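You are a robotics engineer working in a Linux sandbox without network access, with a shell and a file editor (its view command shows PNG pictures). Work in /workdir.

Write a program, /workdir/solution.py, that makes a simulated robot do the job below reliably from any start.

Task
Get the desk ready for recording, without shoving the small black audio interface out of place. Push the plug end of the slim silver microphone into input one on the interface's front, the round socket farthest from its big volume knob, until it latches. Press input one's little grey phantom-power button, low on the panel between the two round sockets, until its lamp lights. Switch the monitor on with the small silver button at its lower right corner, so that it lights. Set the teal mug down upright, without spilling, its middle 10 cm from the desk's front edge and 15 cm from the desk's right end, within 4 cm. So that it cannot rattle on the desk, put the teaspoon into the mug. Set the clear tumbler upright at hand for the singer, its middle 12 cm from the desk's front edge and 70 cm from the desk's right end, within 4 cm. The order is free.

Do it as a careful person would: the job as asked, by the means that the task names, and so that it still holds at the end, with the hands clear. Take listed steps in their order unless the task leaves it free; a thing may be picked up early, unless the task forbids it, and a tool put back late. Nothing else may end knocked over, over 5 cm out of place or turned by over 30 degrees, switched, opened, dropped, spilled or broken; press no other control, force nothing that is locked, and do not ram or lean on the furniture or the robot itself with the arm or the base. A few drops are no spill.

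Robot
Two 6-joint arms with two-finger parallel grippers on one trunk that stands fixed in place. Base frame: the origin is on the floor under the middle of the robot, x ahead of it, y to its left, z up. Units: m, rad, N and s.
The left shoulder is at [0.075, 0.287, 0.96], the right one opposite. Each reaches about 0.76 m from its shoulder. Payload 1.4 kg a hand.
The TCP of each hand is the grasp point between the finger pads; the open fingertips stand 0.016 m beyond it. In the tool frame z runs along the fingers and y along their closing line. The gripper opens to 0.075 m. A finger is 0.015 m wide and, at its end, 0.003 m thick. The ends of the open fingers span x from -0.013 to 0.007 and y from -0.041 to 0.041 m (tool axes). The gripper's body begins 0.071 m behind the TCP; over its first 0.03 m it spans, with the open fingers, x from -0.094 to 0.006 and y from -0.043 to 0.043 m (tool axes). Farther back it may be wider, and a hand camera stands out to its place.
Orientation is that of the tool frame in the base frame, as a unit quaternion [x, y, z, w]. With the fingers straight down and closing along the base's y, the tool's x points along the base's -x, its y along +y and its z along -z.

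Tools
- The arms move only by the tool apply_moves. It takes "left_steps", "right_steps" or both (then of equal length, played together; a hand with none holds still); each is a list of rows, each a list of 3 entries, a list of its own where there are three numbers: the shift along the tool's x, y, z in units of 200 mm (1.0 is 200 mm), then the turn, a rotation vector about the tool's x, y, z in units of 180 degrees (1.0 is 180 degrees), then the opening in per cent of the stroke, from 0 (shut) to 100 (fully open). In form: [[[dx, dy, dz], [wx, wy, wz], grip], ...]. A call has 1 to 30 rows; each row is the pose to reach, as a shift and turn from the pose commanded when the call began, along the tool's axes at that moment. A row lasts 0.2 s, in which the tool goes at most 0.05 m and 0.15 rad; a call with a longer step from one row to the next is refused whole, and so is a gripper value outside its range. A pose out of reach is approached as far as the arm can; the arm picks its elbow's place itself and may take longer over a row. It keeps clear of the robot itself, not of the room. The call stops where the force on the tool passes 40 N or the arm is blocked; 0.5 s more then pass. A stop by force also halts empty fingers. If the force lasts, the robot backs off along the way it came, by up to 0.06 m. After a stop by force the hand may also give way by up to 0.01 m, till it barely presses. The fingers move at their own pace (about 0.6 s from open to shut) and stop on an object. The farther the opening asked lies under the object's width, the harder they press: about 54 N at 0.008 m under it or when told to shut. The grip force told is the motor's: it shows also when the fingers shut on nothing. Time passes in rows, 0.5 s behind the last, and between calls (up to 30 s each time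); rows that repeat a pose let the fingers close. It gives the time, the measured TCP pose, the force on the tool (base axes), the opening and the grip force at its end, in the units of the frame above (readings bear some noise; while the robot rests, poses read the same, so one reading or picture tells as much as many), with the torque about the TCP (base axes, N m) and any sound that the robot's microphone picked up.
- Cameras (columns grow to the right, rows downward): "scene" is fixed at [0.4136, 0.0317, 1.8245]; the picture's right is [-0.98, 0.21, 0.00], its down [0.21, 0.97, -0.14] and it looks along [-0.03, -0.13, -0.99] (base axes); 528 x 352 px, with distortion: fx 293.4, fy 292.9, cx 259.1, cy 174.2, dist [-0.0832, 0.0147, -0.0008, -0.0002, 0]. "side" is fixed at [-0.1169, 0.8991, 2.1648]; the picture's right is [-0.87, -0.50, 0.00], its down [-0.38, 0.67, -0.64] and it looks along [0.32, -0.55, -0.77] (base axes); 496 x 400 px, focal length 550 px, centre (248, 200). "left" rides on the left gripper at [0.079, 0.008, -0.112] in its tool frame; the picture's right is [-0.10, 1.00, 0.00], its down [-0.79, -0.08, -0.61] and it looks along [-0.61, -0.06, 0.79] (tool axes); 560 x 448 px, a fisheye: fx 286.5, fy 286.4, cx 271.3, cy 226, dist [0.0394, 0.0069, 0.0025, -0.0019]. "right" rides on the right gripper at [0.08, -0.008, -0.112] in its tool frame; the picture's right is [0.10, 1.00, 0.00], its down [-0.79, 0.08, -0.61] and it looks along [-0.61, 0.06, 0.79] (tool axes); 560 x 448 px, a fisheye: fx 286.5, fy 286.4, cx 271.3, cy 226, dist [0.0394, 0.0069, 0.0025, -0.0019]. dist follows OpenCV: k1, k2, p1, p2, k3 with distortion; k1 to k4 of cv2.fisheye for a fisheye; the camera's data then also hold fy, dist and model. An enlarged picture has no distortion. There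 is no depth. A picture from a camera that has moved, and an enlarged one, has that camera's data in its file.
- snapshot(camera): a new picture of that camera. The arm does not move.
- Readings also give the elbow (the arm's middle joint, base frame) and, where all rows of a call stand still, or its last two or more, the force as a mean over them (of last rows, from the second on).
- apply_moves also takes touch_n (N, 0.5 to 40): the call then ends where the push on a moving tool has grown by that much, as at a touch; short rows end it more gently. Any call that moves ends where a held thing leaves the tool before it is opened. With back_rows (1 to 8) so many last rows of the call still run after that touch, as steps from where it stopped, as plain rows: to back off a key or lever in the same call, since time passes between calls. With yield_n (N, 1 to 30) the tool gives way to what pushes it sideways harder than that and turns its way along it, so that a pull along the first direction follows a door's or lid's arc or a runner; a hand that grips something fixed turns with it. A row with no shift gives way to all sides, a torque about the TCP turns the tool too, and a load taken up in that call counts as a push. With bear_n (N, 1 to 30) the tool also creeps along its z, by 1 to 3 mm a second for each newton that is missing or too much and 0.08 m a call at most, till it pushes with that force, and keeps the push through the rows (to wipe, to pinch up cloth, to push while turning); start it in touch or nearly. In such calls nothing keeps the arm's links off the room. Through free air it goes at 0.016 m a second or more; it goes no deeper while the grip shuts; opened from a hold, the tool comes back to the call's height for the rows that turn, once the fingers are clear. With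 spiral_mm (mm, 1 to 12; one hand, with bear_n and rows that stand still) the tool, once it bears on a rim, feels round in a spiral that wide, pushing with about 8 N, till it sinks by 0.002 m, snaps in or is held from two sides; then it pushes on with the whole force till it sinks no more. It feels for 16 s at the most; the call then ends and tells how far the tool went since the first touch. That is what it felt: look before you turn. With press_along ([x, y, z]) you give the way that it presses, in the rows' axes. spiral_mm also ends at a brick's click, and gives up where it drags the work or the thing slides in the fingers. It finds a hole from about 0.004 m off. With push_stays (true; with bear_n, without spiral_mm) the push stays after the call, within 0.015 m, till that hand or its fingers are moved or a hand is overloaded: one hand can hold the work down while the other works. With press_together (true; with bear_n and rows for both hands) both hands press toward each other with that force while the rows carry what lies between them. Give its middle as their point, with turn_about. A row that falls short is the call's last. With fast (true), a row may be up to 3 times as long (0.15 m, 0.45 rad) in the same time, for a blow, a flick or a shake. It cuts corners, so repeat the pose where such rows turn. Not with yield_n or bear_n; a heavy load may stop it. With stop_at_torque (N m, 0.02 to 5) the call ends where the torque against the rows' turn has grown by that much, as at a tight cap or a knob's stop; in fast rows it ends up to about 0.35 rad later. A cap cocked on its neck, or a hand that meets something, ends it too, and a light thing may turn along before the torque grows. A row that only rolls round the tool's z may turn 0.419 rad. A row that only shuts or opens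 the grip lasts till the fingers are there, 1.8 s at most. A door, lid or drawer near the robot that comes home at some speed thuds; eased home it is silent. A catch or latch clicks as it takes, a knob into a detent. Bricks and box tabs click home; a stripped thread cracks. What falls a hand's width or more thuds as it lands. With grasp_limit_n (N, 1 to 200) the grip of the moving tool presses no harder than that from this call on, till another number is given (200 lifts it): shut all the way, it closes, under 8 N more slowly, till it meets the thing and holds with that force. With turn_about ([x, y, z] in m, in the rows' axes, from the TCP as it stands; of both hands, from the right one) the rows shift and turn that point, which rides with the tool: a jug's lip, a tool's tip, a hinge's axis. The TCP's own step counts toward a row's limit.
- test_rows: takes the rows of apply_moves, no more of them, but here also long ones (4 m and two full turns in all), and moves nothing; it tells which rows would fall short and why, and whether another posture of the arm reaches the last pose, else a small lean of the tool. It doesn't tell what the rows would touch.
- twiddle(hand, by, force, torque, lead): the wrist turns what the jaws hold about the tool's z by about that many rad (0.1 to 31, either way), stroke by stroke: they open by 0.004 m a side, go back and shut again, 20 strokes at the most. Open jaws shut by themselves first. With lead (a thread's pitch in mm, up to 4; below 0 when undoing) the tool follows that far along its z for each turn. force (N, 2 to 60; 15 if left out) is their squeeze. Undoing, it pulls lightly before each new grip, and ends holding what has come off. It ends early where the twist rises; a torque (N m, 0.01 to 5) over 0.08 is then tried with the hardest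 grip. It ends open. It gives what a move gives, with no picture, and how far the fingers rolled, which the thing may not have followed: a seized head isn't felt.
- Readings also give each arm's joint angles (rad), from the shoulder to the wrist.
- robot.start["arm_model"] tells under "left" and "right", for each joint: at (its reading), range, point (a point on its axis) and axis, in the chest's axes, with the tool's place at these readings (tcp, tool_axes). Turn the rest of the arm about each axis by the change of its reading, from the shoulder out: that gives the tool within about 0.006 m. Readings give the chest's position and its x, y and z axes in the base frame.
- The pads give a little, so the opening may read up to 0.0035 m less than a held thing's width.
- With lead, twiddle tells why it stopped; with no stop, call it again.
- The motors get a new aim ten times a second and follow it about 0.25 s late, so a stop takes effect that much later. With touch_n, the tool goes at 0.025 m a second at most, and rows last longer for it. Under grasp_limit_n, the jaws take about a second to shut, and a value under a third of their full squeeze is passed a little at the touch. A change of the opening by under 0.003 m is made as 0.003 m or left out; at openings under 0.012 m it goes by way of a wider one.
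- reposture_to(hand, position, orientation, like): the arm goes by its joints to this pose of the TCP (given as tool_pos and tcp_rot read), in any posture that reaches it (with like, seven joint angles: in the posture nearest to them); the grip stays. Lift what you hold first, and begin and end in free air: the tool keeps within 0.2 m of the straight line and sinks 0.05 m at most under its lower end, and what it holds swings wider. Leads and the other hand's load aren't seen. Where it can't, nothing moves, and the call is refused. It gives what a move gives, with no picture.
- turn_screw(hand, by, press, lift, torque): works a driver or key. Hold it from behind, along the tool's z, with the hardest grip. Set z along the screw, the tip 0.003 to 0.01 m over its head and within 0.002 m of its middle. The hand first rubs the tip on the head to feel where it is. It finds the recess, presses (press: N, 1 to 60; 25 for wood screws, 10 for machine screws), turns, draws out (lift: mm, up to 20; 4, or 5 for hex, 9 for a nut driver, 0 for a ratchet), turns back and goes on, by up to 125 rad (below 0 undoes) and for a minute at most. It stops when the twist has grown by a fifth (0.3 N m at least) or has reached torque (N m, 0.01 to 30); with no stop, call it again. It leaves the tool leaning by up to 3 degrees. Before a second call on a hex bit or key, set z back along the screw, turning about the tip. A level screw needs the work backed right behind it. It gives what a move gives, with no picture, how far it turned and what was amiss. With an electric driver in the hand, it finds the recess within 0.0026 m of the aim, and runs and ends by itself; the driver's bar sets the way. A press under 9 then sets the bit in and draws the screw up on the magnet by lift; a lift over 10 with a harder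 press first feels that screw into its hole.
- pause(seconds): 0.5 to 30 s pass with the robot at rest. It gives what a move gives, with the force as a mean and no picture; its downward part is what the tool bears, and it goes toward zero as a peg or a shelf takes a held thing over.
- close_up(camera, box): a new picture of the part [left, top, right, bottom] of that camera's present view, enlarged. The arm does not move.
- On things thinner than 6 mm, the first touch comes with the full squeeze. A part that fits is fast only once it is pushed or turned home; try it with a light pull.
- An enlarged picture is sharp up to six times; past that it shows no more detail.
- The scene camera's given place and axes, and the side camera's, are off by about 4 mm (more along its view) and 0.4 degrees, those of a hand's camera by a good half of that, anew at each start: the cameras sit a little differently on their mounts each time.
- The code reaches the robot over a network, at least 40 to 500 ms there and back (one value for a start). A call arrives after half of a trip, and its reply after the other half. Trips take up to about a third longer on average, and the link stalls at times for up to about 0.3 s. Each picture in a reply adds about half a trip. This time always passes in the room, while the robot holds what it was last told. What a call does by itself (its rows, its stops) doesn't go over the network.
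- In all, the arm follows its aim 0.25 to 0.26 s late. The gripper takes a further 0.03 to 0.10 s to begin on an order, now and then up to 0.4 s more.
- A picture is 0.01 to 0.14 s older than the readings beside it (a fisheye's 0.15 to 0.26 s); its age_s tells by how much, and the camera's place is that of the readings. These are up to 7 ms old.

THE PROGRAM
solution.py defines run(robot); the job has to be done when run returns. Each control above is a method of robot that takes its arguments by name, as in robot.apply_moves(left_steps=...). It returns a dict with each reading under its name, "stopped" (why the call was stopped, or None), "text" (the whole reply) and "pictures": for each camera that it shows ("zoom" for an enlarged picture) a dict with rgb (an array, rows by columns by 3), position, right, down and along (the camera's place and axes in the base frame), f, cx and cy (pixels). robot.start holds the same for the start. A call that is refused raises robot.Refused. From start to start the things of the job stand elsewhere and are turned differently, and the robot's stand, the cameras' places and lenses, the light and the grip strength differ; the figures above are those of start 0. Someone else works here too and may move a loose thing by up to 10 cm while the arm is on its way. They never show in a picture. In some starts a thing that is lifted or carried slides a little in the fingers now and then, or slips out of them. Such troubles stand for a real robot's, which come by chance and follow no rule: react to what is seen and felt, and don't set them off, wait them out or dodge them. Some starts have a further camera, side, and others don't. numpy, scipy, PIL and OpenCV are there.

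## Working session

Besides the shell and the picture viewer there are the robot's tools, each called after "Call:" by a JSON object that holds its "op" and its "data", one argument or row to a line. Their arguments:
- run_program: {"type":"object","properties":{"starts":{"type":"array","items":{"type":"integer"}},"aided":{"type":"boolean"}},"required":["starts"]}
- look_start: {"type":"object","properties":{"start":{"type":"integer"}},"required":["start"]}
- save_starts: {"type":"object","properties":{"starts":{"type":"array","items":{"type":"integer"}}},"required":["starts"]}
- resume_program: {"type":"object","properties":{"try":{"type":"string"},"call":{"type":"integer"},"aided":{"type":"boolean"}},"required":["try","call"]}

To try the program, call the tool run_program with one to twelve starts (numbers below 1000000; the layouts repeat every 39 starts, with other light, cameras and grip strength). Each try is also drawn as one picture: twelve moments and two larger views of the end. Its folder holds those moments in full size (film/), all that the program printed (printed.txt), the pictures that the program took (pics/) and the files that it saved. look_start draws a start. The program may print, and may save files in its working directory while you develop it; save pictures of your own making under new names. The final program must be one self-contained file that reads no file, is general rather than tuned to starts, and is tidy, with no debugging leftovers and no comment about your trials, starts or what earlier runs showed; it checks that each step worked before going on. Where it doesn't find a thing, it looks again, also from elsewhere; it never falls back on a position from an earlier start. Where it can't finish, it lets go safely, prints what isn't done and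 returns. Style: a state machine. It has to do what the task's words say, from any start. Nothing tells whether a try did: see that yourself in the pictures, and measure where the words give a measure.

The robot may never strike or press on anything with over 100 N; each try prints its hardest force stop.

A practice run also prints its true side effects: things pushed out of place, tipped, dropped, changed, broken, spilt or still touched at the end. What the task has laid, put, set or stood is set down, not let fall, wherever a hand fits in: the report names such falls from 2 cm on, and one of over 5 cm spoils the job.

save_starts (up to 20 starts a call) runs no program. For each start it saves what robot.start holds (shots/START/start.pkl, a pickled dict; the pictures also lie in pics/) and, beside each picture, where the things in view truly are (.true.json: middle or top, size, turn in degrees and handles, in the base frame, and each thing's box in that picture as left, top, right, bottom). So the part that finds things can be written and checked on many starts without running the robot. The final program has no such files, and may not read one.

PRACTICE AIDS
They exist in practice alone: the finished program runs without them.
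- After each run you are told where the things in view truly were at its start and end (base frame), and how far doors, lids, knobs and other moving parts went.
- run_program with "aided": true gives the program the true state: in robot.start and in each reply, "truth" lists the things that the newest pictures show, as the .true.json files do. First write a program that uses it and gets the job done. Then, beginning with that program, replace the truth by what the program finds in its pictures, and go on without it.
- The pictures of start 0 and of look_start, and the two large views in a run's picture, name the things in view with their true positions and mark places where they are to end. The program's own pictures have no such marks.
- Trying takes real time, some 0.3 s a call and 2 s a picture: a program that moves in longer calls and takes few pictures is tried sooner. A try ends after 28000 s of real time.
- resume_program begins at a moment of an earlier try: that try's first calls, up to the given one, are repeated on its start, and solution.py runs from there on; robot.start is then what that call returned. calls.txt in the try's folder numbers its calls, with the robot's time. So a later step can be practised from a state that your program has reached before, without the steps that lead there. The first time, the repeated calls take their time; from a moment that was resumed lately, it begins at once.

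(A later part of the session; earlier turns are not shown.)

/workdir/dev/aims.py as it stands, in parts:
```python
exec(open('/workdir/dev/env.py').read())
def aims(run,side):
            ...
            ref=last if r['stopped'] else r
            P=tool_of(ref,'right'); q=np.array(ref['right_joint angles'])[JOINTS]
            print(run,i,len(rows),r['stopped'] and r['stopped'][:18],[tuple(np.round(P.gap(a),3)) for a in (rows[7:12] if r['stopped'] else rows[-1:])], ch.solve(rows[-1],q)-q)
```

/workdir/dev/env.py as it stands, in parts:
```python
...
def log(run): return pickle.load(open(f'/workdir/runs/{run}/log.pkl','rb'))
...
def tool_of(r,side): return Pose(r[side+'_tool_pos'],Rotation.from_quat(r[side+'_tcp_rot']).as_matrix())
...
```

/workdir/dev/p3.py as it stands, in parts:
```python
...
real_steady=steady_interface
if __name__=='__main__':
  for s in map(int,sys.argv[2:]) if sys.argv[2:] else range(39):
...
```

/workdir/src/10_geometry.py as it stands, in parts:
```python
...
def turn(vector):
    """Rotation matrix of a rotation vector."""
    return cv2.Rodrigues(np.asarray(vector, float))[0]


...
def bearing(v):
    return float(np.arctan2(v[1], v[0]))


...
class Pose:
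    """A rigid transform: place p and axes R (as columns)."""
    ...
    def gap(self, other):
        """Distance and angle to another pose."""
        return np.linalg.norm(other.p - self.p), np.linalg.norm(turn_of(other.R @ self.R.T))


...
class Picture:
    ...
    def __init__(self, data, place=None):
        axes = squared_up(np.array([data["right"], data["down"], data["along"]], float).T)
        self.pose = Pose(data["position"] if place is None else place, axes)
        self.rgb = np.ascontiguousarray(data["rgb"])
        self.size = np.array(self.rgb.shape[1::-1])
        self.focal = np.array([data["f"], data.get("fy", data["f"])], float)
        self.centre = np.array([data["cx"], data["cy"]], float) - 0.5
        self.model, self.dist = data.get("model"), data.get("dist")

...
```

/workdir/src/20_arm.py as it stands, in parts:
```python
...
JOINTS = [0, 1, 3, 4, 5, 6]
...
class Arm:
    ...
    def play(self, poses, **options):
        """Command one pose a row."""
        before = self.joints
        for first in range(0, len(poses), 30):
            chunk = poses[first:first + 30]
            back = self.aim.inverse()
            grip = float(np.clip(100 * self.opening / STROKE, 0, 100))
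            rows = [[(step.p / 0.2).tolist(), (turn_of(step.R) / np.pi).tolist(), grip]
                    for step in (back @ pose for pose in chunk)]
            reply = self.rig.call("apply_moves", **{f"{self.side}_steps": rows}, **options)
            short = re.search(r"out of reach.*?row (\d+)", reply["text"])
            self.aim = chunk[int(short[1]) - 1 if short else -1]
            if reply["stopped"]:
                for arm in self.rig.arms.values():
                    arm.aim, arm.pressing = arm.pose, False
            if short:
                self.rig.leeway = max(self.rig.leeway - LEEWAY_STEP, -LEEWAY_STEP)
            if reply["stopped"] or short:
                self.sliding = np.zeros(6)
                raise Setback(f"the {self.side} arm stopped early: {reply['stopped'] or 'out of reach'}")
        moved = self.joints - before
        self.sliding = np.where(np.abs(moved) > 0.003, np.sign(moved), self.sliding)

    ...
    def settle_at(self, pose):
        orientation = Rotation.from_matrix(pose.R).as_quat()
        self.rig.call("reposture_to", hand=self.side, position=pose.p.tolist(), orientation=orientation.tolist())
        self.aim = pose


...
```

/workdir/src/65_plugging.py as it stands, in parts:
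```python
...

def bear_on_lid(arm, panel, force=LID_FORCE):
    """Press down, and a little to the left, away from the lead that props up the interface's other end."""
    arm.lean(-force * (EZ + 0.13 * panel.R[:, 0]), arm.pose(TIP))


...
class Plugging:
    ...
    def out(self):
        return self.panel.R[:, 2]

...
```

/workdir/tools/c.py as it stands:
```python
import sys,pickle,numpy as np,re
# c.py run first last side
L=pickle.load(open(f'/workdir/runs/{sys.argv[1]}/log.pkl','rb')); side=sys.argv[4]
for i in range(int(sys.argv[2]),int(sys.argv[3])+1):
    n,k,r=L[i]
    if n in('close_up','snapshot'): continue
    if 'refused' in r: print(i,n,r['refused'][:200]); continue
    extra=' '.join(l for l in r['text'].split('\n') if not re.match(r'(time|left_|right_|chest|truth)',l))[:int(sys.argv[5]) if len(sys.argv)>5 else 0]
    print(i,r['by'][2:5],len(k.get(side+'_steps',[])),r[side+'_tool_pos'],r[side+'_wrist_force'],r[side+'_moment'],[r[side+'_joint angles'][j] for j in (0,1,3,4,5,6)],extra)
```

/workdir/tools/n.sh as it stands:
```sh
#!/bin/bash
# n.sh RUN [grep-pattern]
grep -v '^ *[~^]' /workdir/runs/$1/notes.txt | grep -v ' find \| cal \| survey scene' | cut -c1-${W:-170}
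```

Call:
{"op": "run_program", "data": {
  "starts": [53,54,55,56,57,58,59,60,61,62,63,64]
}}

```text
start 53: the program ran to its end; ended at 847 s after 396 calls; force stops 0; side effects: phones plug was pushed out of place; interface was pushed out of place; picture: runs/041_start53/film.png
truly, at the start (base frame, m): audio interface middle [0.505, -0.007, 0.761], turned -84.0 degrees; mug middle [0.427, -0.205, 0.775], turned -99.0 degrees; desk front top [0.335, 0.3, 0.728], turned -90.0 degrees; teaspoon middle [0.242, -0.021, 0.735], turned 99.0 degrees; tumbler middle [0.435, 0.401, 0.774], turned 162.0 degrees; input one gain knob middle [0.43, 0.053, 0.78], turned to 0.0 degrees (shut 0.0, open 270.0); condenser microphone middle [0.282, 0.25, 0.738], turned -90.0 degrees; input two gain knob middle [0.434, 0.01, 0.781], turned to 0.0 degrees (shut 0.0, open 270.0); monitor mix knob middle [0.437, -0.009, 0.78], turned to 135.0 degrees (shut 0.0, open 270.0); memory card middle [0.496, 0.232, 0.729], turned -78.0 degrees; main volume knob middle [0.442, -0.079, 0.776], turned to 45.0 degrees (shut 0.0, open 270.0); headphone volume knob middle [0.447, -0.108, 0.783], turned to 0.0 degrees (shut 0.0, open 270.0); headphone plug middle [0.452, -0.108, 0.755], turned -84.0 degrees; enter key middle [0.534, 0.29, 0.736], slid to -0.0 (shut 0.0, open 0.002); keypad point key middle [0.534, 0.308, 0.736], slid to -0.0 (shut 0.0, open 0.002); keypad equals key middle [0.553, 0.291, 0.738], slid to -0.0 (shut 0.0, open 0.002)
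truly, at the end (base frame, m): audio interface middle [0.499, -0.007, 0.751], turned -86.0 degrees; mug middle [0.294, -0.227, 0.775], turned -104.0 degrees; desk front top [0.335, 0.3, 0.728], turned -90.0 degrees; teaspoon middle [0.308, -0.209, 0.793], turned -160.0 degrees; tumbler middle [0.325, 0.332, 0.774], turned 168.0 degrees; wireless mouse middle [0.34, 0.72, 0.752], turned -90.0 degrees
truly, parts that move: input one gain knob turns from 0 (shut) to 270 (open) degrees: 0 at the start, 0 to 0 on the way, 0 at the end; input two gain knob turns from 0 (shut) to 270 (open) degrees: 0 at the start, 0 to 0 on the way, 0 at the end; monitor mix knob turns from 0 (shut) to 270 (open) degrees: 135 at the start, 135 to 135 on the way, 135 at the end; main volume knob turns from 0 (shut) to 270 (open) degrees: 45 at the start, 45 to 45 on the way, 45 at the end; headphone volume knob turns from 0 (shut) to 270 (open) degrees: 0 at the start, 0 to 0 on the way, 0 at the end; enter key slides from 0 (shut) to 2 (open) mm: -0 at the start, -0 to -0 on the way, -0 at the end; keypad point key slides from 0 (shut) to 2 (open) mm: -0 at the start, -0 to -0 on the way, -0 at the end; keypad equals key slides from 0 (shut) to 2 (open) mm: -0 at the start, -0 to -0 on the way, -0 at the end
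switch_phantom_on: the left arm stopped early: out of reach
switch_phantom_on: the left arm stopped early: out of reach
switch_phantom_on: the left arm stopped early: out of reach
switch_phantom_on: the left arm stopped early: out of reach
switch_phantom_on: the left arm stopped early: out of reach
switch_phantom_on: the left arm stopped early: out of reach
switch_phantom_on: the left arm stopped early: out of reach
Not done: phantom power is not switched on.

start 54: the program ran to its end; ended at 402 s after 272 calls; force stops 0; side effects: none; picture: runs/041_start54/film.png
truly, at the start (base frame, m): audio interface middle [0.605, -0.057, 0.761], turned -84.0 degrees; mug middle [0.466, -0.368, 0.775], turned -32.0 degrees; desk front top [0.435, 0.25, 0.728], turned -90.0 degrees; teaspoon middle [0.392, -0.192, 0.735], turned -68.0 degrees; tumbler middle [0.501, 0.324, 0.774], turned -171.0 degrees; condenser microphone middle [0.382, 0.2, 0.738], turned -90.0 degrees; monitor mix knob middle [0.537, -0.059, 0.78], turned to 135.0 degrees (shut 0.0, open 270.0); input two gain knob middle [0.534, -0.04, 0.781], turned to 0.0 degrees (shut 0.0, open 270.0); main volume knob middle [0.542, -0.129, 0.776], turned to 45.0 degrees (shut 0.0, open 270.0); headphone volume knob middle [0.547, -0.158, 0.783], turned to 0.0 degrees (shut 0.0, open 270.0); headphone plug middle [0.552, -0.158, 0.755], turned -84.0 degrees; memory card middle [0.596, 0.182, 0.729], turned -78.0 degrees; enter key middle [0.634, 0.24, 0.736], slid to -0.0 (shut 0.0, open 0.002); keypad point key middle [0.634, 0.258, 0.736], slid to -0.0 (shut 0.0, open 0.002)
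truly, at the end (base frame, m): audio interface middle [0.6, -0.054, 0.763], turned -85.0 degrees; mug middle [0.414, -0.273, 0.775], turned -30.0 degrees; desk front top [0.435, 0.25, 0.728], turned -90.0 degrees; teaspoon middle [0.414, -0.266, 0.795], turned 176.0 degrees; tumbler middle [0.428, 0.28, 0.774], turned -165.0 degrees
truly, parts that move: monitor mix knob turns from 0 (shut) to 270 (open) degrees: 135 at the start, 135 to 135 on the way, 135 at the end; input two gain knob turns from 0 (shut) to 270 (open) degrees: 0 at the start, 0 to 0 on the way, 0 at the end; main volume knob turns from 0 (shut) to 270 (open) degrees: 45 at the start, 45 to 45 on the way, 45 at the end; headphone volume knob turns from 0 (shut) to 270 (open) degrees: 0 at the start, 0 to 0 on the way, 0 at the end; enter key slides from 0 (shut) to 2 (open) mm: -0 at the start, -0 to -0 on the way, -0 at the end; keypad point key slides from 0 (shut) to 2 (open) mm: -0 at the start, -0 to -0 on the way, -0 at the end; monitor power button slides from 0 (shut) to 2 (open) mm: -0 at the start, -0 to 1.5 on the way, -0 at the end; input one phantom power button slides from 0 (shut) to 2 (open) mm: -0 at the start, -0 to 1.5 on the way, -0 at the end
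The desk is ready for recording.

start 55: the program ran to its end; ended at 435 s after 272 calls; force stops 0; side effects: none; picture: runs/041_start55/film.png
truly, at the start (base frame, m): audio interface middle [0.555, -0.107, 0.761], turned -84.0 degrees; mug middle [0.452, -0.349, 0.775], turned -132.0 degrees; desk front top [0.385, 0.2, 0.728], turned -90.0 degrees; teaspoon middle [0.331, -0.072, 0.735], turned 115.0 degrees; tumbler middle [0.491, 0.185, 0.774], turned -94.0 degrees; condenser microphone middle [0.332, 0.15, 0.738], turned -90.0 degrees; monitor mix knob middle [0.487, -0.109, 0.78], turned to 135.0 degrees (shut 0.0, open 270.0); input two gain knob middle [0.484, -0.09, 0.781], turned to 0.0 degrees (shut 0.0, open 270.0); input one gain knob middle [0.48, -0.047, 0.78], turned to 0.0 degrees (shut 0.0, open 270.0); main volume knob middle [0.492, -0.179, 0.776], turned to 45.0 degrees (shut 0.0, open 270.0); headphone volume knob middle [0.497, -0.208, 0.783], turned to 0.0 degrees (shut 0.0, open 270.0); headphone plug middle [0.502, -0.208, 0.755], turned -84.0 degrees; memory card middle [0.546, 0.132, 0.729], turned -78.0 degrees; right speaker power switch middle [0.72, -0.183, 1.109], turned to -11.0 degrees (shut -11.0, open 11.0); enter key middle [0.584, 0.19, 0.736], slid to -0.0 (shut 0.0, open 0.002); keypad point key middle [0.584, 0.208, 0.736], slid to -0.0 (shut 0.0, open 0.002)
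truly, at the end (base frame, m): audio interface middle [0.549, -0.106, 0.751], turned -85.0 degrees; mug middle [0.345, -0.323, 0.775], turned -133.0 degrees; desk front top [0.385, 0.2, 0.728], turned -90.0 degrees; teaspoon middle [0.376, -0.313, 0.798], turned 169.0 degrees; tumbler middle [0.366, 0.23, 0.774], turned -92.0 degrees
truly, parts that move: monitor mix knob turns from 0 (shut) to 270 (open) degrees: 135 at the start, 135 to 135 on the way, 135 at the end; input two gain knob turns from 0 (shut) to 270 (open) degrees: 0 at the start, 0 to 0 on the way, 0 at the end; input one gain knob turns from 0 (shut) to 270 (open) degrees: 0 at the start, 0 to 0 on the way, 0 at the end; main volume knob turns from 0 (shut) to 270 (open) degrees: 45 at the start, 45 to 45 on the way, 45 at the end; headphone volume knob turns from 0 (shut) to 270 (open) degrees: 0 at the start, 0 to 0 on the way, 0 at the end; right speaker power switch turns from -11 (shut) to 11 (open) degrees: -11 at the start, -11 to -11 on the way, -11 at the end; enter key slides from 0 (shut) to 2 (open) mm: -0 at the start, -0 to -0 on the way, -0 at the end; keypad point key slides from 0 (shut) to 2 (open) mm: -0 at the start, -0 to -0 on the way, -0 at the end
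put_spoon_in_mug: the teaspoon is not in sight
The desk is ready for recording.

start 56: the program ran to its end; ended at 401 s after 245 calls; force stops 0; side effects: none; picture: runs/041_start56/film.png
truly, at the start (base frame, m): audio interface middle [0.605, -0.107, 0.761], turned -84.0 degrees; mug middle [0.457, -0.402, 0.775], turned -83.0 degrees; desk front top [0.435, 0.2, 0.728], turned -90.0 degrees; teaspoon middle [0.399, -0.193, 0.735], turned -68.0 degrees; tumbler middle [0.55, 0.369, 0.774], turned 164.0 degrees; condenser microphone middle [0.382, 0.15, 0.738], turned -90.0 degrees; monitor mix knob middle [0.537, -0.109, 0.78], turned to 135.0 degrees (shut 0.0, open 270.0); input two gain knob middle [0.534, -0.09, 0.781], turned to 0.0 degrees (shut 0.0, open 270.0); input one gain knob middle [0.53, -0.047, 0.78], turned to 0.0 degrees (shut 0.0, open 270.0); main volume knob middle [0.542, -0.179, 0.776], turned to 45.0 degrees (shut 0.0, open 270.0); headphone volume knob middle [0.547, -0.208, 0.783], turned to 0.0 degrees (shut 0.0, open 270.0); headphone plug middle [0.552, -0.208, 0.755], turned -84.0 degrees; memory card middle [0.596, 0.132, 0.729], turned -78.0 degrees
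truly, at the end (base frame, m): audio interface middle [0.6, -0.105, 0.763], turned -85.0 degrees; mug middle [0.411, -0.329, 0.775], turned -81.0 degrees; desk front top [0.435, 0.2, 0.728], turned -90.0 degrees; teaspoon middle [0.426, -0.316, 0.797], turned 167.0 degrees; tumbler middle [0.426, 0.229, 0.774], turned 159.0 degrees
truly, parts that move: monitor mix knob turns from 0 (shut) to 270 (open) degrees: 135 at the start, 135 to 135 on the way, 135 at the end; input two gain knob turns from 0 (shut) to 270 (open) degrees: 0 at the start, 0 to 0 on the way, 0 at the end; input one gain knob turns from 0 (shut) to 270 (open) degrees: 0 at the start, 0 to 0 on the way, 0 at the end; main volume knob turns from 0 (shut) to 270 (open) degrees: 45 at the start, 45 to 45 on the way, 45 at the end; headphone volume knob turns from 0 (shut) to 270 (open) degrees: 0 at the start, 0 to 0 on the way, 0 at the end; right speaker power switch turns from -11 (shut) to 11 (open) degrees: -11 at the start, -11 to -11 on the way, -11 at the end; enter key slides from 0 (shut) to 2 (open) mm: -0 at the start, -0 to -0 on the way, -0 at the end; metronome weight slides from 0 (shut) to 70 (open) mm: 35 at the start, 35 to 35 on the way, 35 at the end
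switch_monitor_on: the monitor's button is not in sight
The desk is ready for recording.

start 57: the program ran to its end; ended at 931 s after 536 calls; force stops 0; side effects: phones plug was pushed out of place; picture: runs/041_start57/film.png
truly, at the start (base frame, m): audio interface middle [0.605, -0.007, 0.761], turned -84.0 degrees; mug middle [0.433, -0.293, 0.775], turned -92.0 degrees; desk front top [0.435, 0.3, 0.728], turned -90.0 degrees; teaspoon middle [0.377, -0.151, 0.735], turned 154.0 degrees; tumbler middle [0.524, 0.33, 0.774], turned -156.0 degrees; condenser microphone middle [0.382, 0.25, 0.738], turned -90.0 degrees; input one gain knob middle [0.53, 0.053, 0.78], turned to 0.0 degrees (shut 0.0, open 270.0); monitor mix knob middle [0.537, -0.009, 0.78], turned to 135.0 degrees (shut 0.0, open 270.0); main volume knob middle [0.542, -0.079, 0.776], turned to 45.0 degrees (shut 0.0, open 270.0); headphone plug middle [0.552, -0.108, 0.755], turned -84.0 degrees; memory card middle [0.596, 0.232, 0.729], turned -78.0 degrees
truly, at the end (base frame, m): audio interface middle [0.598, -0.008, 0.751], turned -87.0 degrees; mug middle [0.396, -0.225, 0.775], turned -95.0 degrees; desk front top [0.435, 0.3, 0.728], turned -90.0 degrees; teaspoon middle [0.413, -0.206, 0.795], turned -179.0 degrees; tumbler middle [0.429, 0.332, 0.774], turned -155.0 degrees
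truly, parts that move: input one gain knob turns from 0 (shut) to 270 (open) degrees: 0 at the start, 0 to 0 on the way, 0 at the end; monitor mix knob turns from 0 (shut) to 270 (open) degrees: 135 at the start, 135 to 135 on the way, 135 at the end; main volume knob turns from 0 (shut) to 270 (open) degrees: 45 at the start, 45 to 45 on the way, 45 at the end; monitor power button slides from 0 (shut) to 2 (open) mm: -0 at the start, -0 to 1.5 on the way, -0 at the end; input one phantom power button slides from 0 (shut) to 2 (open) mm: -0 at the start, -0 to -0 on the way, -0 at the end; right speaker power switch turns from -11 (shut) to 11 (open) degrees: -11 at the start, -11 to -11 on the way, -11 at the end; metronome weight slides from 0 (shut) to 70 (open) mm: 35 at the start, 35 to 35 on the way, 35 at the end; metronome pendulum turns from 0 (shut) to 32 (open) degrees: 0 at the start, 0 to 0 on the way, 0 at the end
: the arm was blocked (hand on something outside); the commanded pose is now the measured one
switch_phantom_on: the right arm stopped early: stopped in row 15 (right hand): the arm was blocked (hand on something outside); the commanded pose is now the measured one
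switch_phantom_on: the right arm stopped early: stopped in row 15 (right hand): the arm was blocked (hand on something outside); the commanded pose is now the measured one
switch_phantom_on: the right arm stopped early: stopped in row 15 (right hand): the arm was blocked (hand on something outside); the commanded pose is now the measured one
switch_phantom_on: the right arm stopped early: stopped in row 15 (right hand): the arm was blocked (hand on something outside); the commanded pose is now the measured one
switch_phantom_on: the right arm stopped early: stopped in row 15 (right hand): the arm was blocked (hand on something outside); the commanded pose is now the measured one
switch_phantom_on: the right arm stopped early: stopped in row 15 (right hand): the arm was blocked (hand on something outside); the commanded pose is now the measured one
plug_in: the right arm stopped early: stopped in row 15 (right hand): the arm was blocked (hand on something outside); the commanded pose is now the measured one
plug_in: the right arm stopped early: stopped in row 15 (right hand): the arm was blocked (hand on something outside); the commanded pose is now the measured one
plug_in: the right arm stopped early: stopped in row 14 (right hand): the arm was blocked (hand on something outside); the commanded pose is now the measured one
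plug_in: the right arm stopped early: stopped in row 14 (right hand): the arm was blocked (hand on something outside); the commanded pose is now the measured one
plug_in: the right arm stopped early: stopped in row 15 (right hand): the arm was blocked (hand on something outside); the commanded pose is now the measured one
plug_in: the right arm stopped early: stopped in row 15 (right hand): the arm was blocked (hand on something outside); the commanded pose is now the measured one
plug_in: the right arm stopped early: stopped in row 15 (right hand): the arm was blocked (hand on something outside); the commanded pose is now the measured one
plug_in: the right arm stopped early: stopped in row 15 (right hand): the arm was blocked (hand on something outside); the commanded pose is now the measured one
Not done: phantom power is not switched on; the microphone is not plugged in.

start 58: the program ran to its end; ended at 1340 s after 681 calls; force stops 0; side effects: none; picture: runs/041_start58/film.png
truly, at the start (base frame, m): audio interface middle [0.655, -0.057, 0.761], turned -84.0 degrees; mug middle [0.477, -0.313, 0.775], turned 1.0 degrees; desk front top [0.485, 0.25, 0.728], turned -90.0 degrees; teaspoon middle [0.471, -0.093, 0.735], turned -113.0 degrees; tumbler middle [0.594, 0.249, 0.774], turned -151.0 degrees; condenser microphone middle [0.432, 0.2, 0.738], turned -90.0 degrees; input one gain knob middle [0.58, 0.003, 0.78], turned to 0.0 degrees (shut 0.0, open 270.0); input two gain knob middle [0.584, -0.04, 0.781], turned to 0.0 degrees (shut 0.0, open 270.0); monitor mix knob middle [0.587, -0.058, 0.78], turned to 135.0 degrees (shut 0.0, open 270.0)
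truly, at the end (base frame, m): audio interface middle [0.64, -0.045, 0.752], turned -92.0 degrees; mug middle [0.45, -0.264, 0.775], turned 10.0 degrees; desk front top [0.485, 0.25, 0.728], turned -90.0 degrees; teaspoon middle [0.441, -0.265, 0.792], turned -170.0 degrees; tumbler middle [0.476, 0.281, 0.774], turned -148.0 degrees
truly, parts that move: input one gain knob turns from 0 (shut) to 270 (open) degrees: 0 at the start, 0 to 0 on the way, 0 at the end; input two gain knob turns from 0 (shut) to 270 (open) degrees: 0 at the start, 0 to 0 on the way, 0 at the end; monitor mix knob turns from 0 (shut) to 270 (open) degrees: 135 at the start, 135 to 135 on the way, 135 at the end; monitor power button slides from 0 (shut) to 2 (open) mm: -0 at the start, -0 to -0 on the way, -0 at the end; main volume knob turns from 0 (shut) to 270 (open) degrees: 45 at the start, 45 to 45 on the way, 45 at the end; headphone volume knob turns from 0 (shut) to 270 (open) degrees: 0 at the start, 0 to 0 on the way, 0 at the end; right speaker power switch turns from -11 (shut) to 11 (open) degrees: -11 at the start, -11 to -11 on the way, -11 at the end; keypad zero key slides from 0 (shut) to 2 (open) mm: -0 at the start, -0 to -0 on the way, -0 at the end
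s blocked (hand on something outside); the commanded pose is now the measured one
switch_phantom_on: the right arm stopped early: stopped in row 16 (right hand): the arm was blocked (hand on something outside); the commanded pose is now the measured one
switch_phantom_on: the right arm stopped early: stopped in row 16 (right hand): the arm was blocked (hand on something outside); the commanded pose is now the measured one
switch_phantom_on: the right arm stopped early: stopped in row 16 (right hand): the arm was blocked (hand on something outside); the commanded pose is now the measured one
plug_in: the right arm stopped early: stopped in row 16 (right hand): the arm was blocked (hand on something outside); the commanded pose is now the measured one
plug_in: the right arm stopped early: stopped in row 16 (right hand): the arm was blocked (hand on something outside); the commanded pose is now the measured one
plug_in: the right arm stopped early: stopped in row 16 (right hand): the arm was blocked (hand on something outside); the commanded pose is now the measured one
plug_in: the right arm stopped early: stopped in row 16 (right hand): the arm was blocked (hand on something outside); the commanded pose is now the measured one
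plug_in: the right arm stopped early: stopped in row 16 (right hand): the arm was blocked (hand on something outside); the commanded pose is now the measured one
plug_in: the right arm stopped early: stopped in row 16 (right hand): the arm was blocked (hand on something outside); the commanded pose is now the measured one
plug_in: the right arm stopped early: stopped in row 16 (right hand): the arm was blocked (hand on something outside); the commanded pose is now the measured one
plug_in: the right arm stopped early: stopped in row 16 (right hand): the arm was blocked (hand on something outside); the commanded pose is now the measured one
switch_monitor_on: the left arm cannot reach [0.81 0.14 0.86]
switch_monitor_on: the left arm cannot reach [0.81 0.14 0.86]
switch_monitor_on: the left arm cannot reach [0.81 0.14 0.86]
switch_monitor_on: the left arm cannot reach [0.81 0.14 0.86]
switch_monitor_on: the left arm cannot reach [0.81 0.14 0.86]
switch_monitor_on: the left arm cannot reach [0.81 0.14 0.86]
switch_monitor_on: the left arm cannot reach [0.81 0.14 0.86]
switch_monitor_on: the left arm cannot reach [0.81 0.14 0.86]
Not done: phantom power is not switched on; the microphone is not plugged in; the monitor is not switched on.

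start 59: the program ran to its end; ended at 410 s after 256 calls; force stops 0; side effects: none; picture: runs/041_start59/film.png
truly, at the start (base frame, m): audio interface middle [0.509, -0.061, 0.761], turned -79.0 degrees; mug middle [0.397, -0.24, 0.775], turned -71.0 degrees; desk front top [0.335, 0.25, 0.728], turned -90.0 degrees; teaspoon middle [0.255, -0.206, 0.735], turned -126.0 degrees; tumbler middle [0.428, 0.377, 0.774], turned 15.0 degrees; condenser microphone middle [0.282, 0.2, 0.738], turned -90.0 degrees; input one gain knob middle [0.428, -0.008, 0.779], turned to 0.0 degrees (shut 0.0, open 270.0); input two gain knob middle [0.437, -0.051, 0.78], turned to 0.0 degrees (shut 0.0, open 270.0); monitor mix knob middle [0.441, -0.069, 0.779], turned to 135.0 degrees (shut 0.0, open 270.0); memory card middle [0.496, 0.182, 0.729], turned -78.0 degrees; main volume knob middle [0.453, -0.139, 0.776], turned to 45.0 degrees (shut 0.0, open 270.0); headphone volume knob middle [0.46, -0.167, 0.783], turned to 0.0 degrees (shut 0.0, open 270.0); enter key middle [0.534, 0.241, 0.736], slid to -0.0 (shut 0.0, open 0.002); headphone plug middle [0.466, -0.167, 0.755], turned -79.0 degrees; keypad point key middle [0.534, 0.258, 0.736], slid to -0.0 (shut 0.0, open 0.002); keypad equals key middle [0.553, 0.241, 0.738], slid to -0.0 (shut 0.0, open 0.002)
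truly, at the end (base frame, m): audio interface middle [0.504, -0.06, 0.763], turned -80.0 degrees; mug middle [0.307, -0.271, 0.775], turned -74.0 degrees; desk front top [0.335, 0.25, 0.728], turned -90.0 degrees; teaspoon middle [0.312, -0.248, 0.793], turned -170.0 degrees; tumbler middle [0.323, 0.289, 0.774], turned 17.0 degrees; wireless mouse middle [0.34, 0.67, 0.752], turned -90.0 degrees; mouse pad middle [0.34, 0.67, 0.729], turned -90.0 degrees; right mouse button middle [0.369, 0.654, 0.762], slid to -0.0 (shut 0.0, open 0.001); scroll wheel middle [0.37, 0.67, 0.76], turned to 0.0 degrees (shut 0.0, open 360.0); left mouse button middle [0.369, 0.686, 0.762], slid to -0.0 (shut 0.0, open 0.001)
truly, parts that move: input one gain knob turns from 0 (shut) to 270 (open) degrees: 0 at the start, 0 to 0 on the way, 0 at the end; input two gain knob turns from 0 (shut) to 270 (open) degrees: 0 at the start, 0 to 0 on the way, 0 at the end; monitor mix knob turns from 0 (shut) to 270 (open) degrees: 135 at the start, 135 to 135 on the way, 135 at the end; main volume knob turns from 0 (shut) to 270 (open) degrees: 45 at the start, 45 to 45 on the way, 45 at the end; headphone volume knob turns from 0 (shut) to 270 (open) degrees: 0 at the start, 0 to 0 on the way, 0 at the end; enter key slides from 0 (shut) to 2 (open) mm: -0 at the start, -0 to -0 on the way, -0 at the end; keypad point key slides from 0 (shut) to 2 (open) mm: -0 at the start, -0 to -0 on the way, -0 at the end; keypad equals key slides from 0 (shut) to 2 (open) mm: -0 at the start, -0 to -0 on the way, -0 at the end
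The desk is ready for recording.

start 60: the program ran to its end; ended at 531 s after 318 calls; force stops 0; side effects: none; picture: runs/041_start60/film.png
truly, at the start (base frame, m): audio interface middle [0.505, -0.057, 0.761], turned -84.0 degrees; mug middle [0.456, -0.269, 0.775], turned 75.0 degrees; desk front top [0.335, 0.25, 0.728], turned -90.0 degrees; teaspoon middle [0.237, -0.178, 0.735], turned -95.0 degrees; tumbler middle [0.392, 0.285, 0.774], turned 3.0 degrees; headphone volume knob middle [0.447, -0.158, 0.783], turned to 0.0 degrees (shut 0.0, open 270.0); main volume knob middle [0.442, -0.129, 0.776], turned to 45.0 degrees (shut 0.0, open 270.0); monitor mix knob middle [0.437, -0.059, 0.78], turned to 135.0 degrees (shut 0.0, open 270.0); input two gain knob middle [0.434, -0.04, 0.781], turned to 0.0 degrees (shut 0.0, open 270.0); headphone plug middle [0.452, -0.158, 0.755], turned -84.0 degrees; input one gain knob middle [0.43, 0.003, 0.78], turned to 0.0 degrees (shut 0.0, open 270.0); condenser microphone middle [0.282, 0.2, 0.738], turned -90.0 degrees; memory card middle [0.496, 0.182, 0.729], turned -78.0 degrees; right speaker power switch middle [0.67, -0.133, 1.109], turned to -11.0 degrees (shut -11.0, open 11.0); enter key middle [0.534, 0.24, 0.736], slid to -0.0 (shut 0.0, open 0.002); keypad point key middle [0.534, 0.258, 0.736], slid to -0.0 (shut 0.0, open 0.002)
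truly, at the end (base frame, m): audio interface middle [0.499, -0.056, 0.751], turned -86.0 degrees; mug middle [0.3, -0.253, 0.775], turned 56.0 degrees; desk front top [0.335, 0.25, 0.728], turned -90.0 degrees; teaspoon middle [0.302, -0.27, 0.794], turned 169.0 degrees; tumbler middle [0.318, 0.283, 0.774], turned 3.0 degrees; wireless mouse middle [0.34, 0.67, 0.752], turned -90.0 degrees; mouse pad middle [0.34, 0.67, 0.729], turned -90.0 degrees; right mouse button middle [0.369, 0.654, 0.762], slid to -0.0 (shut 0.0, open 0.001); scroll wheel middle [0.37, 0.67, 0.76], turned to 0.0 degrees (shut 0.0, open 360.0); left mouse button middle [0.369, 0.686, 0.762], slid to -0.0 (shut 0.0, open 0.001)
truly, parts that move: headphone volume knob turns from 0 (shut) to 270 (open) degrees: 0 at the start, 0 to 0 on the way, 0 at the end; main volume knob turns from 0 (shut) to 270 (open) degrees: 45 at the start, 45 to 45 on the way, 45 at the end; monitor mix knob turns from 0 (shut) to 270 (open) degrees: 135 at the start, 135 to 135 on the way, 135 at the end; input two gain knob turns from 0 (shut) to 270 (open) degrees: 0 at the start, 0 to 0 on the way, 0 at the end; input one gain knob turns from 0 (shut) to 270 (open) degrees: 0 at the start, 0 to 0 on the way, 0 at the end; right speaker power switch turns from -11 (shut) to 11 (open) degrees: -11 at the start, -11 to -11 on the way, -11 at the end; enter key slides from 0 (shut) to 2 (open) mm: -0 at the start, -0 to -0 on the way, -0 at the end; keypad point key slides from 0 (shut) to 2 (open) mm: -0 at the start, -0 to -0 on the way, -0 at the end
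switch_monitor_on: the monitor's button is not in sight
The desk is ready for recording.

start 61: the program ran to its end; ended at 901 s after 480 calls; force stops 0; side effects: none; picture: runs/041_start61/film.png
truly, at the start (base frame, m): audio interface middle [0.605, -0.007, 0.761], turned -84.0 degrees; mug middle [0.499, -0.276, 0.775], turned 90.0 degrees; desk front top [0.435, 0.3, 0.728], turned -90.0 degrees; teaspoon middle [0.372, -0.058, 0.735], turned -91.0 degrees; tumbler middle [0.47, 0.391, 0.774], turned 17.0 degrees; condenser microphone middle [0.382, 0.25, 0.738], turned -90.0 degrees; input one gain knob middle [0.53, 0.053, 0.78], turned to 0.0 degrees (shut 0.0, open 270.0); input two gain knob middle [0.534, 0.01, 0.781], turned to 0.0 degrees (shut 0.0, open 270.0); monitor mix knob middle [0.537, -0.009, 0.78], turned to 135.0 degrees (shut 0.0, open 270.0); memory card middle [0.596, 0.232, 0.729], turned -78.0 degrees; main volume knob middle [0.542, -0.079, 0.776], turned to 45.0 degrees (shut 0.0, open 270.0); headphone volume knob middle [0.547, -0.108, 0.783], turned to 0.0 degrees (shut 0.0, open 270.0)
truly, at the end (base frame, m): audio interface middle [0.6, -0.018, 0.762], turned -83.0 degrees; mug middle [0.393, -0.208, 0.775], turned 95.0 degrees; desk front top [0.435, 0.3, 0.728], turned -90.0 degrees; teaspoon middle [0.41, -0.227, 0.796], turned 173.0 degrees; tumbler middle [0.416, 0.328, 0.774], turned 18.0 degrees
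truly, parts that move: input one gain knob turns from 0 (shut) to 270 (open) degrees: 0 at the start, 0 to 0 on the way, 0 at the end; input two gain knob turns from 0 (shut) to 270 (open) degrees: 0 at the start, 0 to 0 on the way, 0 at the end; monitor mix knob turns from 0 (shut) to 270 (open) degrees: 135 at the start, 135 to 135 on the way, 135 at the end; main volume knob turns from 0 (shut) to 270 (open) degrees: 45 at the start, 45 to 45 on the way, 45 at the end; headphone volume knob turns from 0 (shut) to 270 (open) degrees: 0 at the start, 0 to 0 on the way, 0 at the end; right speaker power switch turns from -11 (shut) to 11 (open) degrees: -11 at the start, -11 to -11 on the way, -11 at the end; metronome weight slides from 0 (shut) to 70 (open) mm: 35 at the start, 35 to 35 on the way, 35 at the end; metronome pendulum turns from 0 (shut) to 32 (open) degrees: 0 at the start, 0 to 0 on the way, 0 at the end
switch_phantom_on: the right arm stopped early: stopped in row 16 (right hand): the arm was blocked (hand on something outside); the commanded pose is now the measured one
switch_phantom_on: the right arm stopped early: stopped in row 16 (right hand): the arm was blocked (hand on something outside); the commanded pose is now the measured one
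switch_phantom_on: the right arm stopped early: stopped in row 16 (right hand): the arm was blocked (hand on something outside); the commanded pose is now the measured one
switch_phantom_on: the right arm stopped early: stopped in row 15 (right hand): the arm was blocked (hand on something outside); the commanded pose is now the measured one
switch_phantom_on: the right arm stopped early: stopped in row 15 (right hand): the arm was blocked (hand on something outside); the commanded pose is now the measured one
switch_phantom_on: the right arm stopped early: stopped in row 15 (right hand): the arm was blocked (hand on something outside); the commanded pose is now the measured one
switch_phantom_on: the right arm stopped early: stopped in row 15 (right hand): the arm was blocked (hand on something outside); the commanded pose is now the measured one
switch_phantom_on: the right arm stopped early: stopped in row 15 (right hand): the arm was blocked (hand on something outside); the commanded pose is now the measured one
plug_in: the plug does not find the socket
Not done: phantom power is not switched on.

start 62: the program ran to its end; ended at 451 s after 263 calls; force stops 0; side effects: none; picture: runs/041_start62/film.png
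truly, at the start (base frame, m): audio interface middle [0.605, -0.057, 0.761], turned -84.0 degrees; mug middle [0.53, -0.272, 0.775], turned -103.0 degrees; desk front top [0.435, 0.25, 0.728], turned -90.0 degrees; teaspoon middle [0.405, -0.236, 0.735], turned -45.0 degrees; tumbler middle [0.521, 0.187, 0.774], turned -2.0 degrees; condenser microphone middle [0.382, 0.2, 0.738], turned -90.0 degrees; headphone volume knob middle [0.547, -0.158, 0.783], turned to 0.0 degrees (shut 0.0, open 270.0); main volume knob middle [0.542, -0.129, 0.776], turned to 45.0 degrees (shut 0.0, open 270.0); monitor mix knob middle [0.537, -0.059, 0.78], turned to 135.0 degrees (shut 0.0, open 270.0); headphone plug middle [0.552, -0.158, 0.755], turned -84.0 degrees; input two gain knob middle [0.534, -0.04, 0.781], turned to 0.0 degrees (shut 0.0, open 270.0); input one gain knob middle [0.53, 0.003, 0.78], turned to 0.0 degrees (shut 0.0, open 270.0); memory card middle [0.596, 0.182, 0.729], turned -78.0 degrees; enter key middle [0.634, 0.24, 0.736], slid to -0.0 (shut 0.0, open 0.002)
truly, at the end (base frame, m): audio interface middle [0.6, -0.054, 0.763], turned -85.0 degrees; mug middle [0.4, -0.278, 0.775], turned -107.0 degrees; desk front top [0.435, 0.25, 0.728], turned -90.0 degrees; teaspoon middle [0.415, -0.263, 0.792], turned -172.0 degrees; tumbler middle [0.412, 0.278, 0.774], turned -3.0 degrees
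truly, parts that move: headphone volume knob turns from 0 (shut) to 270 (open) degrees: 0 at the start, 0 to 0 on the way, 0 at the end; main volume knob turns from 0 (shut) to 270 (open) degrees: 45 at the start, 45 to 45 on the way, 45 at the end; monitor mix knob turns from 0 (shut) to 270 (open) degrees: 135 at the start, 135 to 135 on the way, 135 at the end; input two gain knob turns from 0 (shut) to 270 (open) degrees: 0 at the start, 0 to 0 on the way, 0 at the end; input one gain knob turns from 0 (shut) to 270 (open) degrees: 0 at the start, 0 to 0 on the way, 0 at the end; enter key slides from 0 (shut) to 2 (open) mm: -0 at the start, -0 to -0 on the way, -0 at the end; monitor power button slides from 0 (shut) to 2 (open) mm: -0 at the start, -0 to 1.5 on the way, -0 at the end; right speaker power switch turns from -11 (shut) to 11 (open) degrees: -11 at the start, -11 to -11 on the way, -11 at the end
The desk is ready for recording.

start 63: the program ran to its end; ended at 468 s after 263 calls; force stops 0; side effects: none; picture: runs/041_start63/film.png
truly, at the start (base frame, m): audio interface middle [0.605, -0.057, 0.761], turned -84.0 degrees; mug middle [0.519, -0.296, 0.775], turned -95.0 degrees; desk front top [0.435, 0.25, 0.728], turned -90.0 degrees; teaspoon middle [0.372, -0.25, 0.735], turned 138.0 degrees; tumbler middle [0.453, 0.324, 0.774], turned -111.0 degrees; condenser microphone middle [0.382, 0.2, 0.738], turned -90.0 degrees; input two gain knob middle [0.534, -0.04, 0.781], turned to 0.0 degrees (shut 0.0, open 270.0); monitor mix knob middle [0.537, -0.058, 0.78], turned to 135.0 degrees (shut 0.0, open 270.0); input one gain knob middle [0.53, 0.003, 0.78], turned to 0.0 degrees (shut 0.0, open 270.0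); main volume knob middle [0.542, -0.129, 0.776], turned to 45.0 degrees (shut 0.0, open 270.0); headphone volume knob middle [0.547, -0.158, 0.783], turned to 0.0 degrees (shut 0.0, open 270.0); headphone plug middle [0.552, -0.158, 0.755], turned -84.0 degrees
truly, at the end (base frame, m): audio interface middle [0.6, -0.054, 0.752], turned -85.0 degrees; mug middle [0.393, -0.28, 0.775], turned -97.0 degrees; desk front top [0.435, 0.25, 0.728], turned -90.0 degrees; teaspoon middle [0.413, -0.262, 0.797], turned 174.0 degrees; tumbler middle [0.423, 0.277, 0.774], turned -110.0 degrees
truly, parts that move: input two gain knob turns from 0 (shut) to 270 (open) degrees: 0 at the start, 0 to 0 on the way, 0 at the end; monitor mix knob turns from 0 (shut) to 270 (open) degrees: 135 at the start, 135 to 135 on the way, 135 at the end; input one gain knob turns from 0 (shut) to 270 (open) degrees: 0 at the start, 0 to 0 on the way, 0 at the end; main volume knob turns from 0 (shut) to 270 (open) degrees: 45 at the start, 45 to 45 on the way, 45 at the end; headphone volume knob turns from 0 (shut) to 270 (open) degrees: 0 at the start, 0 to 0 on the way, 0 at the end; right speaker power switch turns from -11 (shut) to 11 (open) degrees: -11 at the start, -11 to -11 on the way, -11 at the end; metronome weight slides from 0 (shut) to 70 (open) mm: 35 at the start, 35 to 35 on the way, 35 at the end; metronome pendulum turns from 0 (shut) to 32 (open) degrees: 0 at the start, 0 to 0 on the way, 0 at the end
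The desk is ready for recording.

start 64: the program ran to its end; ended at 533 s after 340 calls; force stops 0; side effects: none; picture: runs/041_start64/film.png
truly, at the start (base frame, m): audio interface middle [0.605, -0.107, 0.761], turned -84.0 degrees; mug middle [0.43, -0.272, 0.775], turned -178.0 degrees; desk front top [0.435, 0.2, 0.728], turned -90.0 degrees; teaspoon middle [0.405, -0.131, 0.735], turned -106.0 degrees; tumbler middle [0.537, 0.103, 0.774], turned 65.0 degrees; condenser microphone middle [0.382, 0.15, 0.738], turned -90.0 degrees; monitor mix knob middle [0.537, -0.109, 0.78], turned to 135.0 degrees (shut 0.0, open 270.0); input two gain knob middle [0.534, -0.09, 0.781], turned to 0.0 degrees (shut 0.0, open 270.0); main volume knob middle [0.542, -0.179, 0.776], turned to 45.0 degrees (shut 0.0, open 270.0); headphone volume knob middle [0.547, -0.208, 0.783], turned to 0.0 degrees (shut 0.0, open 270.0); input one gain knob middle [0.53, -0.047, 0.78], turned to 0.0 degrees (shut 0.0, open 270.0); headphone plug middle [0.552, -0.208, 0.755], turned -84.0 degrees; memory card middle [0.596, 0.132, 0.729], turned -78.0 degrees
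truly, at the end (base frame, m): audio interface middle [0.6, -0.105, 0.763], turned -85.0 degrees; mug middle [0.385, -0.311, 0.775], turned -176.0 degrees; desk front top [0.435, 0.2, 0.728], turned -90.0 degrees; teaspoon middle [0.422, -0.307, 0.797], turned -179.0 degrees; tumbler middle [0.418, 0.231, 0.774], turned 65.0 degrees
truly, parts that move: monitor mix knob turns from 0 (shut) to 270 (open) degrees: 135 at the start, 135 to 135 on the way, 135 at the end; input two gain knob turns from 0 (shut) to 270 (open) degrees: 0 at the start, 0 to 0 on the way, 0 at the end; main volume knob turns from 0 (shut) to 270 (open) degrees: 45 at the start, 45 to 45 on the way, 45 at the end; headphone volume knob turns from 0 (shut) to 270 (open) degrees: 0 at the start, 0 to 0 on the way, 0 at the end; input one gain knob turns from 0 (shut) to 270 (open) degrees: 0 at the start, 0 to 0 on the way, 0 at the end; right speaker power switch turns from -11 (shut) to 11 (open) degrees: -11 at the start, -11 to -11 on the way, -11 at the end; enter key slides from 0 (shut) to 2 (open) mm: -0 at the start, -0 to -0 on the way, -0 at the end; keypad equals key slides from 0 (shut) to 2 (open) mm: -0 at the start, -0 to -0 on the way, -0 at the end
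put_spoon_in_mug: the teaspoon is not in sight
The desk is ready for recording.
```

```bash
cd /workdir
cat > tools/s.sh <<'E'
#!/bin/bash
# s.sh RUN from-pattern N : compact notes
W=${W:-135} /workdir/tools/n.sh $1 | grep -v '  line\|survey\|  aim\| == \(look\|choose\|recover\)\|lean\|pic ' | sed -n "/$2/,\$p" | head -${3:-40}
E
chmod +x tools/s.sh; tools/s.sh 041_start53 switch_phantom 30; for s in 57 58 61; do echo == $s;  tools/s.sh 041_start$s switch_phantom 9; done; for s in 54 55 56 59 60 62 63 64; do grep -h ' hold \| touch \[[^]]*\]$' runs/041_start$s/notes.txt | tr '\n' ' '; echo; done
```

```text
#126 t228 == switch_phantom_on
#126 t228 == fetch_microphone
#126 t228 == fetch_microphone
#129 t251 mic [ 0.4 7.5 -4.5] [ 9.  2.4 -2.2]
#133 t261 grip [-0.823 0.203 0.84 ] [ 9.3 3.1 -2.1]
#136 t264 held microphone 0.929 [ 6.4 -1.6 -4.1] [-1. -3. 1.] 0.0185
#153 t294 realign [2.8 5.3 0. ]
#157 t294 == switch_phantom_on
#157 t294 == switch_phantom_on
#168 t326 touch [6.4 2.4 9.8]
#170 t331 hold [-0.9 9.6 0.6] None
#174 t343 SETBACK the left arm stopped early: out of reach
#180 t353 == switch_phantom_on
#180 t353 == switch_phantom_on
#184 t375 SETBACK the left arm stopped early: out of reach
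#190 t386 == switch_phantom_on
#190 t386 == switch_phantom_on
#194 t408 SETBACK the left arm stopped early: out of reach
#200 t418 == switch_phantom_on
#200 t418 == switch_phantom_on
#204 t440 SETBACK the left arm stopped early: out of reach
#218 t466 == switch_phantom_on
#229 t490 touch [6.2 2.6 9.9]
#231 t496 hold [-1.3 10.6 0.7] None
#235 t508 SETBACK the left arm stopped early: out of reach
#241 t518 == switch_phantom_on
#241 t518 == switch_phantom_on
#247 t542 SETBACK the left arm stopped early: out of reach
#253 t553 == switch_phantom_on
#253 t553 == switch_phantom_on
== 57
#131 t204 == switch_phantom_on
#143 t227 touch [5.8 1. 8.8]
#145 t233   !  stopped in row 15 (right hand): the arm was blocked (hand on something outside); the commanded pose is now the measured 
#145 t233 SETBACK the right arm stopped early: stopped in row 15 (right hand): the arm was blocked (hand on something outside); the com
#153 t244 == switch_phantom_on
#165 t266 touch [6.5 0.4 8.6]
#167 t272   !  stopped in row 15 (right hand): the arm was blocked (hand on something outside); the commanded pose is now the measured 
#167 t272 SETBACK the right arm stopped early: stopped in row 15 (right hand): the arm was blocked (hand on something outside); the com
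#173 t281 == switch_phantom_on
== 58
#93 t171 == switch_phantom_on
#105 t198 touch [6.1 0.7 7.7]
#107 t205   !  stopped in row 17 (right hand): the arm was blocked (hand on something outside); the commanded pose is now the measured 
#107 t205 SETBACK the right arm stopped early: stopped in row 17 (right hand): the arm was blocked (hand on something outside); the com
#113 t214 == switch_phantom_on
#119 t232 touch [-10.7  6.7 10.7]
#121 t239   !  stopped in row 17 (right hand): the arm was blocked (hand on something outside); the commanded pose is now the measured 
#121 t239 SETBACK the right arm stopped early: stopped in row 17 (right hand): the arm was blocked (hand on something outside); the com
#129 t251 == switch_phantom_on
== 61
#93 t162 == switch_phantom_on
#105 t187 touch [7.2 1.9 9.9]
#107 t194   !  stopped in row 16 (right hand): the arm was blocked (hand on something outside); the commanded pose is now the measured 
#107 t194 SETBACK the right arm stopped early: stopped in row 16 (right hand): the arm was blocked (hand on something outside); the com
#113 t203 == switch_phantom_on
#120 t222 touch [-4.6 1.3 11.9]
#122 t228   !  stopped in row 16 (right hand): the arm was blocked (hand on something outside); the commanded pose is now the measured 
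#122 t228 SETBACK the right arm stopped early: stopped in row 16 (right hand): the arm was blocked (hand on something outside); the com
#130 t239 == switch_phantom_on
#102 t145 touch [ 5.1 2.7 18.6] #104 t150 hold [-13.9 14.9  6.5] None 
#120 t179 touch [8.6 1.2 8.3] #122 t183 hold [-3.7 15.3 -0.2] None 
#103 t159 touch [ 7.2 1. 12.5] #105 t164 hold [-3.6 15.  4.3] None 
#132 t210 touch [ 6.7 1.3 17.5] #134 t214 hold [-9.5 13.2 8.2] None 
#133 t215 touch [5.2 1. 8.6] #135 t219 hold [-3.  8.4 1.4] None 
#104 t170 touch [ 6.3 1.6 12.2] #106 t176 hold [-6.8 15.3 1.9] None 
#141 t234 touch [7.1 2.3 5.8] #143 t240 hold [-8.8 15. -3.9] None 
#161 t248 touch [ 8.4 0.2 10.8] #163 t252 hold [-1.8 16.1 1.2] None 
```

```bash
cd /workdir; python3 tools/c.py 041_start53 171 174 left 420; cat > /tmp/t5.py <<'E'
exec(open('/workdir/dev/env.py').read())
def replay(run,side):
    L=log(run); aim=None; out=[]
    for i,(n,k,r) in enumerate(L):
        if 'refused' in r: continue
        if n=='start': aim=tool_of(r,side)
        if n=='reposture_to' and k['hand']==side: aim=Pose(k['position'],Rotation.from_quat(k['orientation']).as_matrix())
        if n=='apply_moves' and side+'_steps' in k:
            rows=[aim@Pose(np.array(w[0])*0.2,turn(np.array(w[1])*np.pi)) for w in k[side+'_steps']]
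            aim=rows[-1]; out.append((i,r,rows))
        if n=='apply_moves' and r['stopped']: aim=tool_of(r,side)
    return out
if __name__=='__main__':
  for s in (54,55,56,57,58,61,59,60,62,63,64):
    prev=None
    for i,r,rows in replay(f'041_start{s}','right'):
        if 'bear_on_lid' in r['by'] and prev is not None and 'bear_on_lid' in prev['by']:
            t=tool_of(r,'right'); d,a=t.gap(rows[-1]); q=[r['right_joint angles'][j] for j in JOINTS]
            print(s,i,len(rows),round(d,3),round(a,3),(rows[-1].p-t.p).round(3),'yaw',round(np.degrees(bearing(t.R[:,2]))),np.round(q,2),r['right_wrist_force'],bool(r['stopped']), round(tool_of(prev,'right').gap(rows[-1])[0],3)); break
        prev=r
E
python3 /tmp/t5.py
```

```text
171 ['glide', 'travel', 'press_phantom'] 23 [0.3738, 0.115, 0.9421] [3.5, 0.3, -1.8] [-0.02, -0.02, -0.09] [0.611, -0.248, 2.784, -0.476, 1.99, 1.782] left joints allow a turn about the tool's z of: [4.014, -0.175]
172 ['glide', 'travel', 'press_phantom'] 8 [0.3691, 0.1166, 0.8029] [0.1, -0.7, 4.3] [0.17, 0.21, -0.06] [0.62, 0.695, 2.875, -1.48, 1.998, 1.787] left joints allow a turn about the tool's z of: [3.491, 0.0]
173 ['glide', 'follow', 'press_phantom'] 9 [0.3766, 0.0671, 0.8014] [-0.3, 1.1, 2.1] [-0.04, -0.05, -0.05] [0.768, 0.756, 2.735, -1.431, 2.129, 1.866] left hand out of reach, approached as far as the arm can: row 5 (row 5: the arm would meet the robot's body; short by 0.005 m and 0.0 rad) left joints allow a turn about the tool's z of: [3.316, 0.0]
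174 ['glide', 'press_phantom', 'switch_phantom_on'] 6 [0.3682, 0.121, 0.7977] [0.2, -1.3, -1.7] [0.15, 0.26, 0.1] [0.606, 0.707, 2.876, -1.48, 1.99, 1.78] left joints allow a turn about the tool's z of: [3.491, 0.0]
54 104 15 0.098 0.272 [-0.042 -0.037 -0.081] yaw 70 [0.34 1.11 1.06 0.34 0.96 0.05] [-1.3, 0.4, 12.1] False 0.111
55 122 12 0.078 0.215 [-0.034 -0.031 -0.064] yaw 81 [ 0.27  1.01  1.22  0.49  0.85 -0.33] [2.3, 1.5, 12.0] False 0.087
56 105 14 0.097 0.262 [-0.047 -0.03  -0.08 ] yaw 67 [ 0.24  1.12  1.05  0.37  0.92 -0.05] [-0.8, 0.4, 12.6] False 0.107
57 145 15 0.121 0.349 [-0.057 -0.047 -0.095] yaw 66 [0.43 1.18 0.96 0.26 1.03 0.13] [1.2, 1.0, 0.3] True 0.118
58 107 17 0.137 0.387 [-0.071 -0.045 -0.108] yaw 53 [0.34 1.18 1.   0.1  1.11 0.3 ] [1.7, 0.9, -0.5] True 0.135
61 107 16 0.129 0.362 [-0.061 -0.05  -0.101] yaw 62 [0.44 1.14 1.05 0.15 1.08 0.23] [1.4, 0.7, 0.3] True 0.125
59 134 12 0.074 0.211 [-0.032 -0.034 -0.058] yaw 82 [ 0.4   0.85  1.5   0.3   0.92 -0.18] [0.0, 0.3, 13.1] False 0.085
60 135 12 0.075 0.217 [-0.035 -0.033 -0.057] yaw 81 [ 0.38  0.87  1.5   0.3   0.91 -0.21] [0.9, -0.1, 12.1] False 0.081
62 106 15 0.101 0.273 [-0.047 -0.036 -0.081] yaw 67 [0.36 1.13 1.04 0.32 0.99 0.06] [1.2, 2.1, 12.4] False 0.111
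63 143 14 0.099 0.263 [-0.043 -0.036 -0.081] yaw 73 [ 0.33  1.18  0.96  0.42  0.91 -0.06] [-2.6, 0.4, 13.5] False 0.109
64 163 14 0.096 0.258 [-0.046 -0.031 -0.079] yaw 71 [ 0.26  1.14  1.    0.44  0.9  -0.13] [0.2, 1.4, 13.9] False 0.106
```

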